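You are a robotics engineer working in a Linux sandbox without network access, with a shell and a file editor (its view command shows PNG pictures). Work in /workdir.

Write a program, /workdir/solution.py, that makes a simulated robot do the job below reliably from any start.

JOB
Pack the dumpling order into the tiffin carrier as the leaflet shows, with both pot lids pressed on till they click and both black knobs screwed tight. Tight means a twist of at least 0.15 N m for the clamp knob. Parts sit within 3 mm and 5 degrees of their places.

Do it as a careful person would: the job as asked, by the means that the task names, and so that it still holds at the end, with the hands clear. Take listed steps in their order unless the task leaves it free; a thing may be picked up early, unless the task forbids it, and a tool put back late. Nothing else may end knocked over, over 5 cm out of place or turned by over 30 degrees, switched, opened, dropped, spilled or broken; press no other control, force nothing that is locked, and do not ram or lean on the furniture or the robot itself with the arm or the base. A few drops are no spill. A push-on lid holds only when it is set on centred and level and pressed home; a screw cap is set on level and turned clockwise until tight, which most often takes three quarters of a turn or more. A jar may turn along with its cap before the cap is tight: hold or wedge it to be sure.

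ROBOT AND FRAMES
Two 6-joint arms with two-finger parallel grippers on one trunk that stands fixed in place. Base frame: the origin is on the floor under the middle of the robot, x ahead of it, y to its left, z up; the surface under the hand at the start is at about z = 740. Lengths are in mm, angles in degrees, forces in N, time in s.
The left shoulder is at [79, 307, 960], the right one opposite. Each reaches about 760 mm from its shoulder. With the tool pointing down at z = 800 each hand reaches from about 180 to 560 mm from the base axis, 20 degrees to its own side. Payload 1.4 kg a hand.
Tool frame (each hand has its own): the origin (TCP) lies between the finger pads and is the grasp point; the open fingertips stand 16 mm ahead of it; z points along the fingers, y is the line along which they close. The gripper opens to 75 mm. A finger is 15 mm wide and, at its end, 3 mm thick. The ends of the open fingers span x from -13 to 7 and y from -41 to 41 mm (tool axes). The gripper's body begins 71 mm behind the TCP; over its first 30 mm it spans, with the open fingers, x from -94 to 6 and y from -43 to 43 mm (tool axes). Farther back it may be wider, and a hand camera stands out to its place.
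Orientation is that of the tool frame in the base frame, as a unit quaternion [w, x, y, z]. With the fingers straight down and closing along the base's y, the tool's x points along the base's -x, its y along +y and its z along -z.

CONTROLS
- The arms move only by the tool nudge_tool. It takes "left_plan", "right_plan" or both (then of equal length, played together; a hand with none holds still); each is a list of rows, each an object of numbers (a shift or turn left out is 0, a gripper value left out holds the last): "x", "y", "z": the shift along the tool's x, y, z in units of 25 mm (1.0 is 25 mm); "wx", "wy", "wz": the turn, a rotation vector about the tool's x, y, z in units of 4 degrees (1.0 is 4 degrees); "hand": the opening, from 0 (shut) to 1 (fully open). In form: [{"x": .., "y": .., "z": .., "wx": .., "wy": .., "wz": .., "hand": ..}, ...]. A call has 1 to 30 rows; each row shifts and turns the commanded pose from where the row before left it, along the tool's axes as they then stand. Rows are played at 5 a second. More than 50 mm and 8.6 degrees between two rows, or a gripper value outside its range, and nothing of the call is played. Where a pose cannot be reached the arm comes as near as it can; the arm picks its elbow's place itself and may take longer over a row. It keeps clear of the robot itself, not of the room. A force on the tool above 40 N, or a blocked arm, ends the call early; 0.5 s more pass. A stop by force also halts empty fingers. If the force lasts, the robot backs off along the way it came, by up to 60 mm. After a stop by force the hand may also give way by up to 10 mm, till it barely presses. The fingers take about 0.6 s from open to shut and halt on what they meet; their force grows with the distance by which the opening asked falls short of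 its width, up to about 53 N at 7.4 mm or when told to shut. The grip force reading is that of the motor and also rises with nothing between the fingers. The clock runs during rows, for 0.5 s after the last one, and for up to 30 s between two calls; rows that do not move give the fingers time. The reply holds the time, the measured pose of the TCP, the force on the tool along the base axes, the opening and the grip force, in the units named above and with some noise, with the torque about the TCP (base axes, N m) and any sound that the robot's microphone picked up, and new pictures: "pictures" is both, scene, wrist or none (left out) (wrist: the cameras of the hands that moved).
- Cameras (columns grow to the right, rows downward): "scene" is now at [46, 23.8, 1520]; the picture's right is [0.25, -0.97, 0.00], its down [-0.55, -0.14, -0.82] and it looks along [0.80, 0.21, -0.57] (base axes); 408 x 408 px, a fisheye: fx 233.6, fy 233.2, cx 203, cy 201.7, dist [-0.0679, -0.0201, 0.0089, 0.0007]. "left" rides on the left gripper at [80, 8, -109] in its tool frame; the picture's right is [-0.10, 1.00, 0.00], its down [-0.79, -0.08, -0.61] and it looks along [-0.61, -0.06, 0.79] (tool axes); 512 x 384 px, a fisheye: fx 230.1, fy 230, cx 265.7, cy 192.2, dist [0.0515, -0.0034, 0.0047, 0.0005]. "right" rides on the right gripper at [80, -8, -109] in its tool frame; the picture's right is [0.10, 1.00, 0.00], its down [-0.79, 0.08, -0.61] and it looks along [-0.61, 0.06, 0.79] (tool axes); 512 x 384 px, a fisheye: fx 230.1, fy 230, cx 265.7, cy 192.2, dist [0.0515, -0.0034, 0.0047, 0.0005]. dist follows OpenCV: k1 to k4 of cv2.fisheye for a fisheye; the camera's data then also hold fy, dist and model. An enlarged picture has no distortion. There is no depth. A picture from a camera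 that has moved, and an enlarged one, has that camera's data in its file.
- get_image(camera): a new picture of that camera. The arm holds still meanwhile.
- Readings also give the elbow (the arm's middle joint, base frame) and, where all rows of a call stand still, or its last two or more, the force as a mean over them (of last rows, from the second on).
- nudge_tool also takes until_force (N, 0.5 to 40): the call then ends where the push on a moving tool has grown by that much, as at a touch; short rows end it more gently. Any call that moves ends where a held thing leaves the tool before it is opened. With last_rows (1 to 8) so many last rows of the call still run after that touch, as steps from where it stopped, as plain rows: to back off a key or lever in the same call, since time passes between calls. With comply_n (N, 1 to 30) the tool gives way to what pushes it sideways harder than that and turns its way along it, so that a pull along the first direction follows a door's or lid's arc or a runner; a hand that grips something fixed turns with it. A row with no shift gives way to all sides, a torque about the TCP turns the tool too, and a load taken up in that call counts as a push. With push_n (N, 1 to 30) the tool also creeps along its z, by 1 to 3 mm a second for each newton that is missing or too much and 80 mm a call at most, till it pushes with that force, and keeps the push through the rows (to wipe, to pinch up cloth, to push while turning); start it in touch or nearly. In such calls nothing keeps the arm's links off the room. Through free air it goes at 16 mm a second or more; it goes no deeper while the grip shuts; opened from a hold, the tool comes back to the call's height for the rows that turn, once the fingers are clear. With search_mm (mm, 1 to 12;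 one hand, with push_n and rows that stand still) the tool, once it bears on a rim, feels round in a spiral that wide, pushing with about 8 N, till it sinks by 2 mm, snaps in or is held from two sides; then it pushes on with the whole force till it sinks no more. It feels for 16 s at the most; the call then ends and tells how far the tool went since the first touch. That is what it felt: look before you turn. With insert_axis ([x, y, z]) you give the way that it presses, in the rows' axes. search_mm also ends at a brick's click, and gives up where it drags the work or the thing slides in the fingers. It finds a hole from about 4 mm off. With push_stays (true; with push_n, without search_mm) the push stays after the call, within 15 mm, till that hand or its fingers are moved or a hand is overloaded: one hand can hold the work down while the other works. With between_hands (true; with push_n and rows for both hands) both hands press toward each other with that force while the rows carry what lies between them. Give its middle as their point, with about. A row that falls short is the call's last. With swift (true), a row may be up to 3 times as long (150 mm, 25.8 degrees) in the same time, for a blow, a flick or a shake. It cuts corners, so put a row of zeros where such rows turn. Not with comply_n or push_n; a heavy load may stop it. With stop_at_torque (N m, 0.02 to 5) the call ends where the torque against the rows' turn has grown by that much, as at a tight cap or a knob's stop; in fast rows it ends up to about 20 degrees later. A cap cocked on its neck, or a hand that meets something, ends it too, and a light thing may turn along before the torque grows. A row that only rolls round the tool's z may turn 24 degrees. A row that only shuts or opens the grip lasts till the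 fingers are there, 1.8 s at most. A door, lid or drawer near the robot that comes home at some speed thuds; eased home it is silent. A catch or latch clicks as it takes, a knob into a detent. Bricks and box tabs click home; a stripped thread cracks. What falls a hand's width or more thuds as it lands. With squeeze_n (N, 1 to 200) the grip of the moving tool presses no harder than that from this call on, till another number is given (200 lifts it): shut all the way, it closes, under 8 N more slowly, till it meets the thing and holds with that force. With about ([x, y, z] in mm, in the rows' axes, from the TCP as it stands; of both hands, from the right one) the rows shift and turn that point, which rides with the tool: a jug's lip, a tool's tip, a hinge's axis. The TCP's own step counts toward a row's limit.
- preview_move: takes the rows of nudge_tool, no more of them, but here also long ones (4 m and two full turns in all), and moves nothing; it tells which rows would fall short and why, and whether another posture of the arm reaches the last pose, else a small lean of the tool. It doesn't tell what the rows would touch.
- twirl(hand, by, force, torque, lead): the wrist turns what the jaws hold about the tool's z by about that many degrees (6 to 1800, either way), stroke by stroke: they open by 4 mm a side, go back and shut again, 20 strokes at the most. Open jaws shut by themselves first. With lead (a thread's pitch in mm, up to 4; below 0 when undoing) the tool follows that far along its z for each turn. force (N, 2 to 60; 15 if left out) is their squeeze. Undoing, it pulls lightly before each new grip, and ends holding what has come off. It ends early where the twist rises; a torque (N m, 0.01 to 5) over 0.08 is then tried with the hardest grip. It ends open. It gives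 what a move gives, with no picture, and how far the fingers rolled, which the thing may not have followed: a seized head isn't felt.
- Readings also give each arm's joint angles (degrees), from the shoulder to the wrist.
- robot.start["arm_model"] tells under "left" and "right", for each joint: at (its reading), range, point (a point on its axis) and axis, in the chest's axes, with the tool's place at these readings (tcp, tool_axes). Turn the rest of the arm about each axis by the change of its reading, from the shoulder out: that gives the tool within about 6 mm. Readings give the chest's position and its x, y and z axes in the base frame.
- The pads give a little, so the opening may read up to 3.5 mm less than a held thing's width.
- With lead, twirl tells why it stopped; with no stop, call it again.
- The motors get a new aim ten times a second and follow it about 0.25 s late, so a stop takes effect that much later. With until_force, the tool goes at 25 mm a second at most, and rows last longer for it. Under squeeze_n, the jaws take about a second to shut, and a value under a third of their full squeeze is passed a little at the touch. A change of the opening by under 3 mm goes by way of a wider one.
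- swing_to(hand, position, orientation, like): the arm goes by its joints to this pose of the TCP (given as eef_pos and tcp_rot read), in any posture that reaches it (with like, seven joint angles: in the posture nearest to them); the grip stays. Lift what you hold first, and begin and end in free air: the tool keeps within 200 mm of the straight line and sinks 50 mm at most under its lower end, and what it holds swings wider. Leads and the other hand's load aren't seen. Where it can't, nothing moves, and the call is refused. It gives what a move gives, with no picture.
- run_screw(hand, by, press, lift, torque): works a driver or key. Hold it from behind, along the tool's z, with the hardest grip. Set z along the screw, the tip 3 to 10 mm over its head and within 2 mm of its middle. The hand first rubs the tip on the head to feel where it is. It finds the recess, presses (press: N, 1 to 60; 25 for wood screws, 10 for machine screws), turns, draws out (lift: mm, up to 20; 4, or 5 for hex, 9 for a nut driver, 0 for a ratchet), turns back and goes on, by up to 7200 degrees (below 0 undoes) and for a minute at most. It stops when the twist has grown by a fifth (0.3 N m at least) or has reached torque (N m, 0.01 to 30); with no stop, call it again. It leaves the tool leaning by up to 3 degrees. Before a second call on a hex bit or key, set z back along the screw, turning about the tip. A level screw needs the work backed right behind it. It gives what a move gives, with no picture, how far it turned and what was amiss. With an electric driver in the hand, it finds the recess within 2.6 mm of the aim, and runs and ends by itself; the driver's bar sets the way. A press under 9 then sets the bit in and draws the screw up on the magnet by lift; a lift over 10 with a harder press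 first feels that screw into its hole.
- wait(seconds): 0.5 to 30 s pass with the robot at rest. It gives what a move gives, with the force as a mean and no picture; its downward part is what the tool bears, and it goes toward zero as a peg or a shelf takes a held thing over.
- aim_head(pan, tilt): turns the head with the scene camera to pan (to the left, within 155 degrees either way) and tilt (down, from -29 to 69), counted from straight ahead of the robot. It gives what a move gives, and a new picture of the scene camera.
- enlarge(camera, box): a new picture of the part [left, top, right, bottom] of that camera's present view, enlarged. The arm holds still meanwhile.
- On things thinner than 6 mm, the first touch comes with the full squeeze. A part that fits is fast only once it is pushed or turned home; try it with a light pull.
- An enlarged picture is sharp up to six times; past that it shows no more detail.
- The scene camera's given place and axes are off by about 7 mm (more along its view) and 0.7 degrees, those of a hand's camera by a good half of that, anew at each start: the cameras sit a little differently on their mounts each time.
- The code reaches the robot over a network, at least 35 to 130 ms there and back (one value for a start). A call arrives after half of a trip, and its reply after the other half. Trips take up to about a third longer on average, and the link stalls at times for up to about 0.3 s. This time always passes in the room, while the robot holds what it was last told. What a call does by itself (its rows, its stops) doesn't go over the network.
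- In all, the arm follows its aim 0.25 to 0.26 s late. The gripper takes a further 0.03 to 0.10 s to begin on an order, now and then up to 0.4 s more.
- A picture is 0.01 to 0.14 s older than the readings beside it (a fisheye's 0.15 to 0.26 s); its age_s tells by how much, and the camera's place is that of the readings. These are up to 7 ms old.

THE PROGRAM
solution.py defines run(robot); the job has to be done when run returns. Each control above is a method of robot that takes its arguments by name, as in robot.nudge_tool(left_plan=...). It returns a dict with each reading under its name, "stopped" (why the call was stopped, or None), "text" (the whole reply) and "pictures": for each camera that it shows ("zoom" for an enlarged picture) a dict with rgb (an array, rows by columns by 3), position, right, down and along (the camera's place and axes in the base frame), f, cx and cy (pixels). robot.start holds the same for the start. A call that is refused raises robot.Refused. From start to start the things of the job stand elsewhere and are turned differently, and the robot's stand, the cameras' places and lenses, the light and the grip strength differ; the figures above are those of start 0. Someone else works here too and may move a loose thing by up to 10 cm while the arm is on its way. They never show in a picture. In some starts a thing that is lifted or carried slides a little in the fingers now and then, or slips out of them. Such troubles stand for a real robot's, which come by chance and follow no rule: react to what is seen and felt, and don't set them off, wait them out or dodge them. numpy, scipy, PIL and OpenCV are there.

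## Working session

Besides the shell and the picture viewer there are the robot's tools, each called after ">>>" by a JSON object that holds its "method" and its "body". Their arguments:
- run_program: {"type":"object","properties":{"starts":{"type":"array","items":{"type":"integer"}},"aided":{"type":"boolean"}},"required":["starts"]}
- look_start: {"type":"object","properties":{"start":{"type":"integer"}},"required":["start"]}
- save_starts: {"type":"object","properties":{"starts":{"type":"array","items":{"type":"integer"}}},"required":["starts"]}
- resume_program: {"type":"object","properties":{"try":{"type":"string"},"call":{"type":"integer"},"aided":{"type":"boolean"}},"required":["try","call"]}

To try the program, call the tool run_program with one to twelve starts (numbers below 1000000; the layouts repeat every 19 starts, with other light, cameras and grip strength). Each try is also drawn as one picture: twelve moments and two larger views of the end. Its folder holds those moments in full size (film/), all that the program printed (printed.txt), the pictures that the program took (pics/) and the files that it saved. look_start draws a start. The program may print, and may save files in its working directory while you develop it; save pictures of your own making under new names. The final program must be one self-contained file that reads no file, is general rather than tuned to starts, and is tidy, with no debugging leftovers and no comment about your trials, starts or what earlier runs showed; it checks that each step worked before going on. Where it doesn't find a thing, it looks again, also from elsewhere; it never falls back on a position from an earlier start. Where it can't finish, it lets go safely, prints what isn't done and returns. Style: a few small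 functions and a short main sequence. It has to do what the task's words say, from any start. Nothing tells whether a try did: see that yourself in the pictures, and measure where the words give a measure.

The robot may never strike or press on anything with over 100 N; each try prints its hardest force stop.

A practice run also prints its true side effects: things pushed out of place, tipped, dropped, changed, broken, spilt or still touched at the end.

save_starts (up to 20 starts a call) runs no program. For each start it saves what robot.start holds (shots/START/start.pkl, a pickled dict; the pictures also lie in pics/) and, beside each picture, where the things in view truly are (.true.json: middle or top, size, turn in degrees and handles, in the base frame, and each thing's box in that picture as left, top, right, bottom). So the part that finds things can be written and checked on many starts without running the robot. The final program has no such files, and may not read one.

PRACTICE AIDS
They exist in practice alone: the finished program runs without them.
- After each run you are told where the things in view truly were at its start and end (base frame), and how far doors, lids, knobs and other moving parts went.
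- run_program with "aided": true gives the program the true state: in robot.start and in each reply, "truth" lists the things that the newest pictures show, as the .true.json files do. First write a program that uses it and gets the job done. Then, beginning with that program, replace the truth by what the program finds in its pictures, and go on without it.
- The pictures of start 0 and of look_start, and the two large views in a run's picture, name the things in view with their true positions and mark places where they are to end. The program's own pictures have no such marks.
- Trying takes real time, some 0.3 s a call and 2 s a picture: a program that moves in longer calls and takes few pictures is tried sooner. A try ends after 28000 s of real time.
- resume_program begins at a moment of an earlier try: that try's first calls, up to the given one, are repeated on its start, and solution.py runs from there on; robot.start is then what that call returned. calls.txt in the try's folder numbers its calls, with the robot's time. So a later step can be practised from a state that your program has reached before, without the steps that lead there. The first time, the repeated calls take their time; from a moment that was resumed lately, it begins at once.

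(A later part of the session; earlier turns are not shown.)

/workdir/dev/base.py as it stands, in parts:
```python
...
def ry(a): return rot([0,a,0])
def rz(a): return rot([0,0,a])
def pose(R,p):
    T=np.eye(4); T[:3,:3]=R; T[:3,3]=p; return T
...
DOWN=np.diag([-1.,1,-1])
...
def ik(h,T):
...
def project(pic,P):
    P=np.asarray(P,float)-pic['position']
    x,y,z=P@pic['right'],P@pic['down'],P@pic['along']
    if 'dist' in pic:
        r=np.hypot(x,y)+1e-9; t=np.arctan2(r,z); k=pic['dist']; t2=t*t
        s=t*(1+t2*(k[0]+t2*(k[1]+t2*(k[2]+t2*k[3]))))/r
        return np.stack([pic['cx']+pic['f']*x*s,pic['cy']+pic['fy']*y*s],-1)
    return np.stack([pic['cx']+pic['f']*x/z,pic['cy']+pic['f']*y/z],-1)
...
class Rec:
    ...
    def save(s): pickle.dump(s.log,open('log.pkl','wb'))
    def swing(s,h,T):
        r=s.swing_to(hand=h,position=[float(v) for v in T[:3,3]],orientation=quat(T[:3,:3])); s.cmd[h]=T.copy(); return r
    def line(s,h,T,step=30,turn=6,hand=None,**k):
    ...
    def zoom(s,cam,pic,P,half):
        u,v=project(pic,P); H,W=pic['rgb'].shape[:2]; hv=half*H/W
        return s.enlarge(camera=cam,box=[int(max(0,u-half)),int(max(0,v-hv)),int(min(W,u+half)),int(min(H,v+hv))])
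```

>>> {"method": "run_program", "body": {"starts": [0], "aided": true}}

```text
start 0: the program ran to its end; ended at 23 s after 47 calls; force stops 0; side effects: none; picture: runs/006_start0/film.png
truly, at the start (base frame, mm): carrier frame middle [628.0, -37.0, 815.0], turned -92.0 degrees; parcel tin middle [786.0, 289.0, 758.0], turned 171.0 degrees; steamed leaf parcel middle [465.0, 326.0, 748.0], turned 20.0 degrees; steamed leaf parcel middle [472.0, 259.0, 748.0], turned -16.0 degrees; steamed leaf parcel middle [460.0, 114.0, 748.0], turned 62.0 degrees; parcel tin middle [580.0, -269.0, 758.0], turned -89.0 degrees; steamed leaf parcel middle [446.0, 405.0, 748.0], turned 81.0 degrees; steamed leaf parcel middle [726.0, 143.0, 748.0], turned 178.0 degrees; steamed leaf parcel middle [452.0, -69.0, 748.0], turned -87.0 degrees; sauce tin middle [573.0, 254.0, 758.0], turned -90.0 degrees; sauce pot middle [465.0, 23.0, 751.0], turned 1.0 degrees; sauce pot middle [469.0, -182.0, 751.0], turned 17.0 degrees; chilli dish middle [435.0, -447.0, 750.0], turned 111.0 degrees; tin cover middle [783.0, -332.0, 747.0], turned -166.0 degrees; carrying handle middle [714.0, -58.0, 762.0], turned -87.0 degrees; sauce pot lid middle [472.0, -308.0, 745.0], turned -81.0 degrees
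truly, at the end (base frame, mm): carrier frame middle [628.0, -37.0, 815.0], turned -92.0 degrees; parcel tin middle [786.0, 289.0, 758.0], turned 171.0 degrees; steamed leaf parcel middle [465.0, 326.0, 748.0], turned 20.0 degrees; steamed leaf parcel middle [472.0, 259.0, 748.0], turned -16.0 degrees; steamed leaf parcel middle [460.0, 114.0, 748.0], turned 62.0 degrees; parcel tin middle [580.0, -269.0, 758.0], turned -89.0 degrees; steamed leaf parcel middle [446.0, 405.0, 748.0], turned 81.0 degrees; steamed leaf parcel middle [726.0, 143.0, 748.0], turned 178.0 degrees; steamed leaf parcel middle [452.0, -69.0, 748.0], turned -87.0 degrees; sauce tin middle [573.0, 254.0, 758.0], turned -90.0 degrees; sauce pot middle [465.0, 23.0, 751.0], turned 1.0 degrees; sauce pot middle [469.0, -182.0, 751.0], turned 17.0 degrees; chilli dish middle [435.0, -447.0, 750.0], turned 111.0 degrees; tin cover middle [783.0, -332.0, 747.0], turned -166.0 degrees; carrying handle middle [714.0, -58.0, 762.0], turned -87.0 degrees; sauce pot lid middle [472.0, -308.0, 745.0], turned -81.0 degrees
[ 21.    5.8 102.8  71.4   0.8  21. ] [293.39 408.97 961.31] [293.3, 409.1, 961.0] (array([ 21.05,   5.87, 102.81,  71.4 ,   0.77,  21.05]), np.float64(148.0860792421767))
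[-0.6 15.7 90.6 73.5  0.3 -0.8] [ 360.26 -302.89  962.52] [360.5, -303.2, 962.4] (array([-0.67, 15.73, 90.58, 73.46,  0.35, -0.9 ]), np.float64(111.66115114468886))
4.450718402862549
carrier frame [('sauce pot lid', [472.0, -308.0, 745.0], [45.0, 45.0, 10.0])] 1345.6
parcel tin [('sauce pot lid', [472.0, -308.0, 745.0], [45.0, 45.0, 10.0])] 1176.9
steamed leaf parcel [('sauce pot lid', [472.0, -308.0, 745.0], [45.0, 45.0, 10.0])] 1124.7
steamed leaf parcel [('sauce pot lid', [472.0, -308.0, 745.0], [45.0, 45.0, 10.0])] 1208.0
steamed leaf parcel [('sauce pot lid', [472.0, -308.0, 745.0], [45.0, 45.0, 10.0])] 1329.9
parcel tin [('sauce pot lid', [472.0, -308.0, 745.0], [45.0, 45.0, 10.0])] 1227.5
steamed leaf parcel [('sauce pot lid', [472.0, -308.0, 745.0], [45.0, 45.0, 10.0])] 1011.7
steamed leaf parcel [('sauce pot lid', [472.0, -308.0, 745.0], [45.0, 45.0, 10.0])] 1304.6
steamed leaf parcel [('sauce pot lid', [472.0, -308.0, 745.0], [45.0, 45.0, 10.0])] 1345.6
sauce tin [('sauce pot lid', [472.0, -308.0, 745.0], [45.0, 45.0, 10.0])] 1236.3
sauce pot [('sauce pot lid', [472.0, -308.0, 745.0], [45.0, 45.0, 10.0])] 1359.0
sauce pot [('sauce pot lid', [472.0, -308.0, 745.0], [45.0, 45.0, 10.0])] 1282.6
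chilli dish [('sauce pot lid', [472.0, -308.0, 745.0], [45.0, 45.0, 10.0])] 950.0
tin cover [('sauce pot lid', [472.0, -308.0, 745.0], [45.0, 45.0, 10.0])] 1149.2
carrying handle [('sauce pot lid', [472.0, -308.0, 745.0], [45.0, 45.0, 10.0])] 1327.4
sauce pot lid [('sauce pot lid', [472.0, -308.0, 745.0], [45.0, 45.0, 10.0])] 1155.0
15.105874300003052
(array([ 3.74, 43.44, 78.38, 43.21, -0.97,  3.61]), np.float64(79.89432098370997)) [ 4.  42.7 79.2 43.  -0.8  3.9] [517.4, -267.0, 831.8]
(array([ 17.37,  37.44,  77.07,  31.14,   7.2 , -10.4 ]), np.float64(76.77204400177266)) [ 17.3  36.5  78.   30.6   6.9 -10.3] [559.2, -131.9, 903.2]
(array([17.45, 57.25, 63.23, 59.53,  0.  , -2.55]), np.float64(47.32910632946556)) [17.6 56.4 64.3 59.1  0.2 -2.3] [477.6, -168.6, 792.0]
(array([-5.72, 43.75, 77.83, 43.49,  1.48, -5.52]), np.float64(78.56824730204119)) [-6.2 43.3 78.3 43.5  1.6 -5.9] [518.2, 250.5, 831.3]
43.596004247665405
```

```bash
cd /workdir; cat > dev/view.py <<'E'
import sys,pickle,numpy as np,cv2
from PIL import Image
def pics(log):
    return [(i,n,k,c,p) for i,(n,k,r) in enumerate(log) for c,p in r.get('pictures',{}).items()]
def sheet(ims,cols,name,gain=1.0,scale=1):
    H=max(i.shape[0] for i in ims); W=max(i.shape[1] for i in ims)
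    out=np.zeros((H*((len(ims)+cols-1)//cols),W*cols,3),np.uint8)
    for j,im in enumerate(ims): out[j//cols*H:j//cols*H+im.shape[0],j%cols*W:j%cols*W+im.shape[1]]=np.clip(im*gain,0,255)
    if scale!=1: out=cv2.resize(out,None,fx=scale,fy=scale,interpolation=cv2.INTER_CUBIC if scale>1 else cv2.INTER_AREA)
    Image.fromarray(out).save('/workdir/pics/'+name)
E
python3 - <<'E'
import sys; sys.path.insert(0,'dev')
from view import *
L=pickle.load(open('runs/006_start0/log.pkl','rb')); P=pics(L)
for j,(i,n,k,c,p) in enumerate(P):
    if j>19: print(j,i,n,c,k.get('camera'),p['rgb'].shape,p['f'])
sheet([P[j][4]['rgb'] for j in [4,5,9,13,17,18]],3,'a.png',1.7,1.4)
sheet([P[j][4]['rgb'] for j in [20,21,25,26,30,31,35,36,34]],3,'b.png',1.3)
E
```

```text
20 21 nudge_tool right None (384, 512, 3) 230.1
21 22 enlarge zoom right (512, 512, 3) 555.0
22 23 enlarge zoom right (512, 512, 3) 472.8
23 24 enlarge zoom right (512, 512, 3) 472.1
24 25 enlarge zoom scene (408, 408, 3) 767.0
25 28 nudge_tool right None (384, 512, 3) 230.1
26 29 enlarge zoom right (512, 512, 3) 555.0
27 30 enlarge zoom right (512, 512, 3) 472.8
28 31 enlarge zoom right (512, 512, 3) 472.1
29 32 enlarge zoom scene (408, 408, 3) 840.4
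30 35 nudge_tool right None (384, 512, 3) 230.1
31 36 enlarge zoom right (512, 512, 3) 555.0
32 37 enlarge zoom right (512, 512, 3) 472.8
33 38 enlarge zoom right (512, 512, 3) 472.1
34 39 enlarge zoom scene (408, 408, 3) 861.5
35 42 nudge_tool left None (384, 512, 3) 230.1
36 43 enlarge zoom left (512, 512, 3) 555.0
37 44 enlarge zoom left (512, 512, 3) 472.8
38 45 enlarge zoom left (512, 512, 3) 472.1
39 46 enlarge zoom scene (408, 408, 3) 778.3
```

View /workdir/pics/a.png

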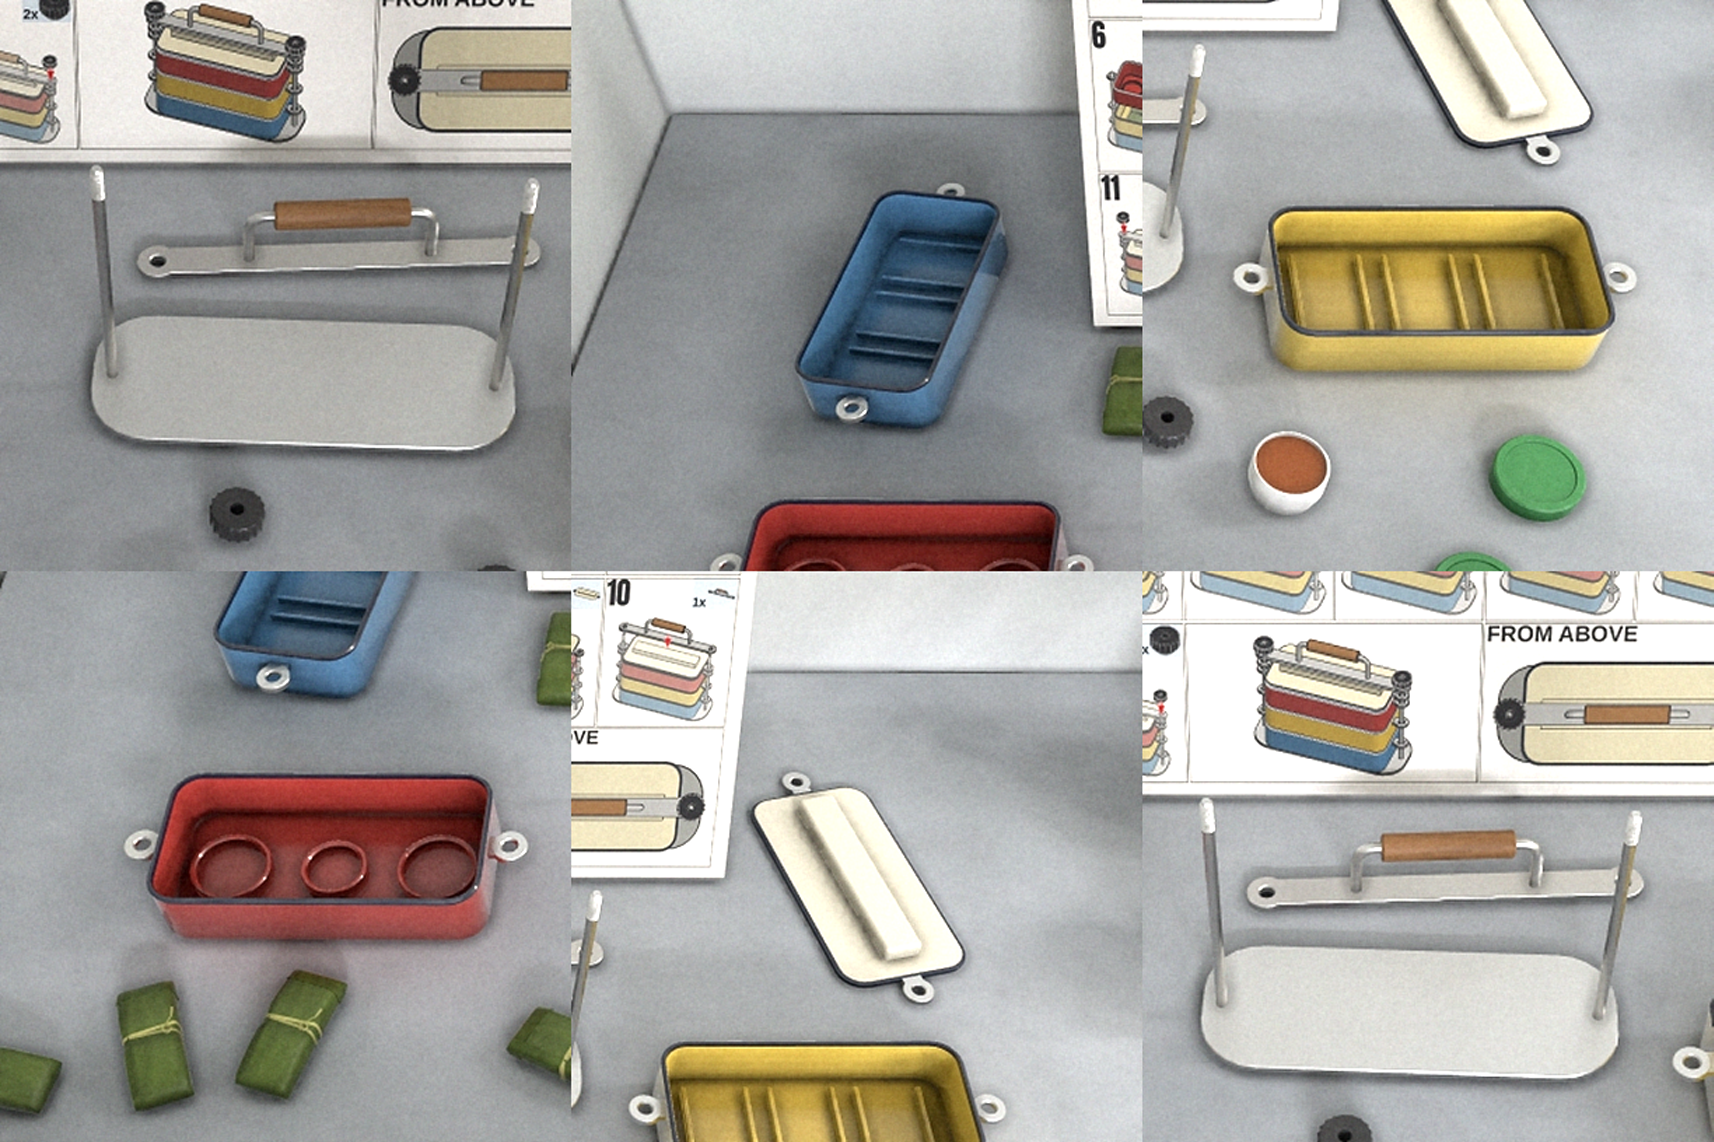

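View /workdir/pics/b.png

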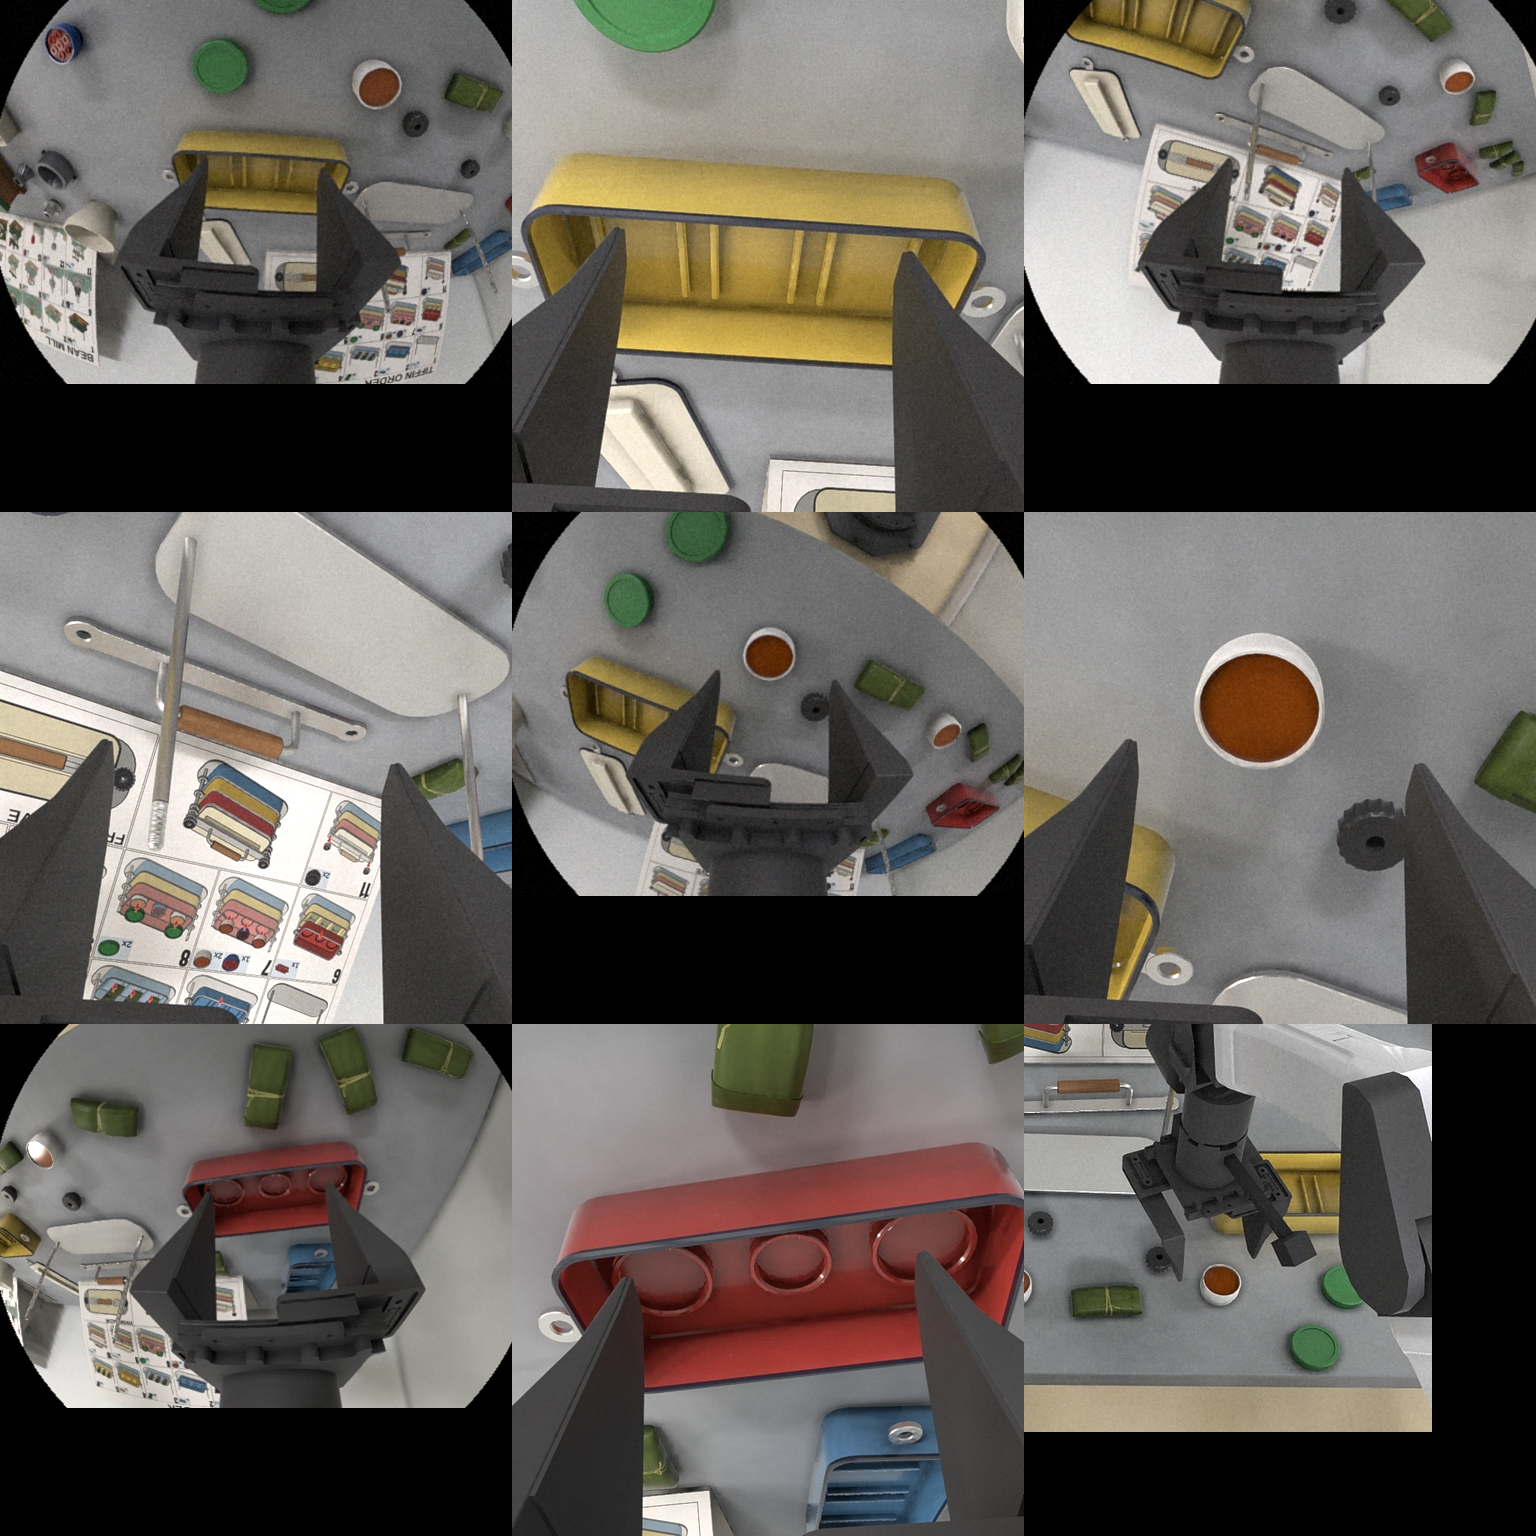

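```bash
cd /workdir; cat > dev/rect.py <<'E'
from base import *
from view import *
def rect(pic,c,yaw,z,W,H,s=4,grid=True):
    xs,ys=np.meshgrid(np.arange(-W*s//2,W*s//2)/s,-np.arange(-H*s//2,H*s//2)/s)
    P=np.stack([xs,ys,0*xs],-1)@rz(yaw).T+[c[0],c[1],z]
    uv=project(pic,P).astype(np.float32)
    im=cv2.remap(pic['rgb'],uv[...,0],uv[...,1],cv2.INTER_CUBIC)
    im=np.clip(im*1.6,0,255).astype(np.uint8)
    if grid:
        for x in range(-W//20*10+10,W//2,10):
            cv2.line(im,(int(x*s+W*s//2),0),(int(x*s+W*s//2),12 if x%50 else 24),(255,0,255),1)
        for y in range(-H//20*10+10,H//2,10):
            cv2.line(im,(0,int(y*s+H*s//2)),(12 if y%50 else 24,int(y*s+H*s//2)),(255,0,255),1)
    return im
E
python3 - <<'E'
import sys; sys.path.insert(0,'dev')
from rect import *
L=pickle.load(open('runs/006_start0/log.pkl','rb')); P=pics(L)
ims=[rect(P[9][4],[580,-269],-89,775,240,120,3.5),rect(P[9][4],[580,-269],-89,745,240,120,3.5),rect(P[13][4],[573,254],-90,775,240,120,3.5),rect(P[13][4],[573,254],-90,745,240,120,3.5),
rect(P[4][4],[628,-37],-92,743,240,120,3.5),rect(P[18][4],[714,-58],-87,743,240,120,3.5),rect(P[17][4],[783,-332],-166,743,240,120,3.5),rect(P[17][4],[783,-332],-166,754,240,120,3.5)]
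sheet(ims,2,'a.png')
E
```

```text
(no output)
```

View /workdir/pics/a.png

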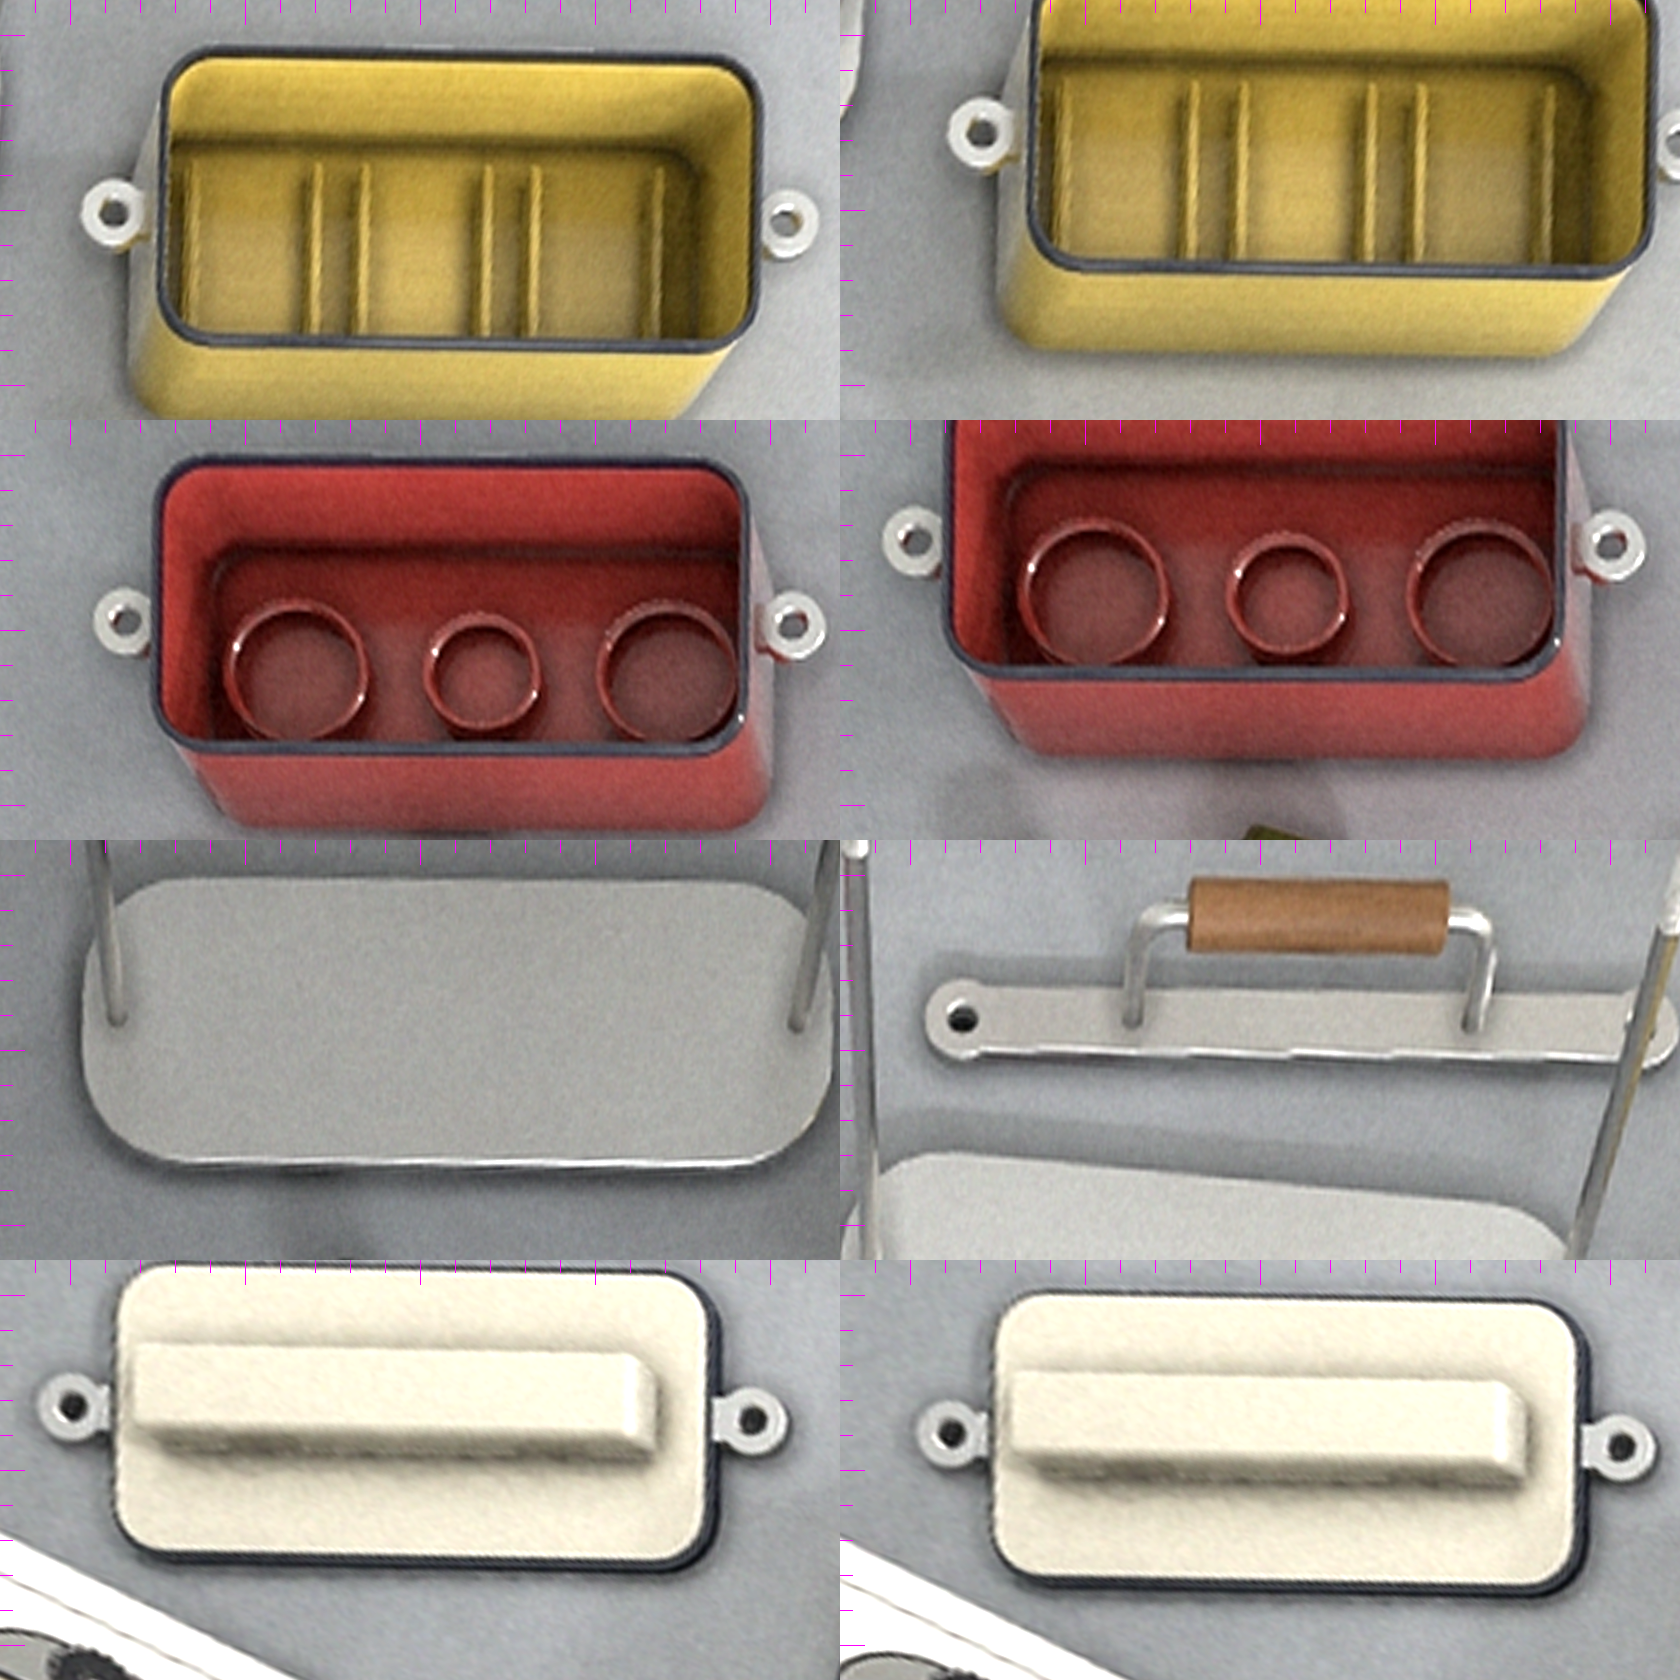

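```bash
cd /workdir; cat > solution.py <<'E'
import sys; sys.path.insert(0,'/workdir/dev')
from base import *
from PIL import Image
def run(robot):
    R=Rec(robot)
    # left camera looks at the right gripper
    R.swing('left',pose(rz(-60)@ry(-30)@DOWN,[380,130,980]))
    for yaw,w in [(0,1),(90,1),(90,0),(0,0),(45,1)]:
        R.swing('right',pose(rz(yaw)@DOWN,[400,-120,900]))
        r=R.nudge_tool(right_plan=[{'hand':w}])
        r=R.get_image(camera='left'); R.zoom('left',r['pictures']['left'],[400,-120,975],110)
        r=R.get_image(camera='right'); R.enlarge(camera='right',box=[180,110,350,260])
    R.swing('left',pose(rz(30)@DOWN,[220,450,1000]))
    # side views of the parts
    def side(h,cam,at,targets,half=45):
        d=np.array(at,float)-cam; yaw=np.degrees(np.arctan2(d[1],d[0]))
        Rr=rz(yaw)@ry(-25)@DOWN; T=pose(Rr,np.array(cam)-Rr@[80,0,-109])
        U=T.copy(); U[2,3]=900
        print(ik(h,T))
        R.swing(h,U); R.line(h,T); r=R.get_image(camera=h)
        for t in targets: R.zoom(h,r['pictures'][h],t,half)
        R.line(h,U)
    side('right',[370,-230,825],[480,-190,750],[[469,-182,751],[472,-308,745],[505,-125,745],[580,-173,770],[452,-69,748],[628,-133,880]])
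    side('right',[340,-400,825],[435,-447,750],[[435,-447,750]])
    side('left',[420,170,850],[573,200,750],[[573,158,770],[573,254,760],[460,114,748]])
    R.save()
E
```

```text
(no output)
```

>>> {"method": "run_program", "body": {"starts": [0]}}

```text
start 0: the program ran to its end; ended at 30 s after 54 calls; force stops 0; side effects: none; picture: runs/007_start0/film.png
truly, at the start (base frame, mm): carrier frame middle [628.0, -37.0, 815.0], turned -92.0 degrees; parcel tin middle [786.0, 289.0, 758.0], turned 171.0 degrees; steamed leaf parcel middle [465.0, 326.0, 748.0], turned 20.0 degrees; steamed leaf parcel middle [472.0, 259.0, 748.0], turned -16.0 degrees; steamed leaf parcel middle [460.0, 114.0, 748.0], turned 62.0 degrees; parcel tin middle [580.0, -269.0, 758.0], turned -89.0 degrees; steamed leaf parcel middle [446.0, 405.0, 748.0], turned 81.0 degrees; steamed leaf parcel middle [726.0, 143.0, 748.0], turned 178.0 degrees; steamed leaf parcel middle [452.0, -69.0, 748.0], turned -87.0 degrees; sauce tin middle [573.0, 254.0, 758.0], turned -90.0 degrees; sauce pot middle [465.0, 23.0, 751.0], turned 1.0 degrees; sauce pot middle [469.0, -182.0, 751.0], turned 17.0 degrees; chilli dish middle [435.0, -447.0, 750.0], turned 111.0 degrees; tin cover middle [783.0, -332.0, 747.0], turned -166.0 degrees; carrying handle middle [714.0, -58.0, 762.0], turned -87.0 degrees; sauce pot lid middle [472.0, -308.0, 745.0], turned -81.0 degrees
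truly, at the end (base frame, mm): carrier frame middle [628.0, -37.0, 815.0], turned -92.0 degrees; parcel tin middle [786.0, 289.0, 758.0], turned 171.0 degrees; steamed leaf parcel middle [465.0, 326.0, 748.0], turned 20.0 degrees; steamed leaf parcel middle [472.0, 259.0, 748.0], turned -16.0 degrees; steamed leaf parcel middle [460.0, 114.0, 748.0], turned 62.0 degrees; parcel tin middle [580.0, -269.0, 758.0], turned -89.0 degrees; steamed leaf parcel middle [446.0, 405.0, 748.0], turned 81.0 degrees; steamed leaf parcel middle [726.0, 143.0, 748.0], turned 178.0 degrees; steamed leaf parcel middle [452.0, -69.0, 748.0], turned -87.0 degrees; sauce tin middle [575.0, 255.0, 758.0], turned -89.0 degrees; sauce pot middle [465.0, 23.0, 751.0], turned 1.0 degrees; sauce pot middle [469.0, -182.0, 751.0], turned 17.0 degrees; chilli dish middle [435.0, -447.0, 750.0], turned 111.0 degrees; tin cover middle [783.0, -332.0, 747.0], turned -166.0 degrees; carrying handle middle [714.0, -58.0, 762.0], turned -87.0 degrees; sauce pot lid middle [472.0, -308.0, 745.0], turned -81.0 degrees
(array([ 14.3 ,  39.1 , 106.55,   9.46,   2.4 ,  -5.15]), np.float64(160.09825813058137))
(array([-21.18,  35.86, 112.63,   6.6 ,  -2.17,   4.67]), np.float64(180.39903025997046))
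(array([-14.21,  46.11,  86.19,  24.84,  10.41, -23.19]), np.float64(99.66407120764029))
```

```bash
cd /workdir; python3 - <<'E'
import sys; sys.path.insert(0,'dev')
from rect import *
L=pickle.load(open('runs/007_start0/log.pkl','rb')); P=pics(L)
Z=[p for p in P if p[3]=='zoom']
print(len(Z),[round(z[4]['f']) for z in Z])
sheet([Z[j][4]['rgb'] for j in [0,2,4,6,8,7]],3,'a.png',1.8)
sheet([Z[j][4]['rgb'] for j in [10,11,12,13,14,16,17,18,19]],3,'b.png',1.3)
E
```

```text
20 [414, 641, 414, 641, 414, 641, 414, 641, 414, 641, 1251, 530, 1206, 1235, 844, 1043, 1254, 1227, 1168, 594]
```

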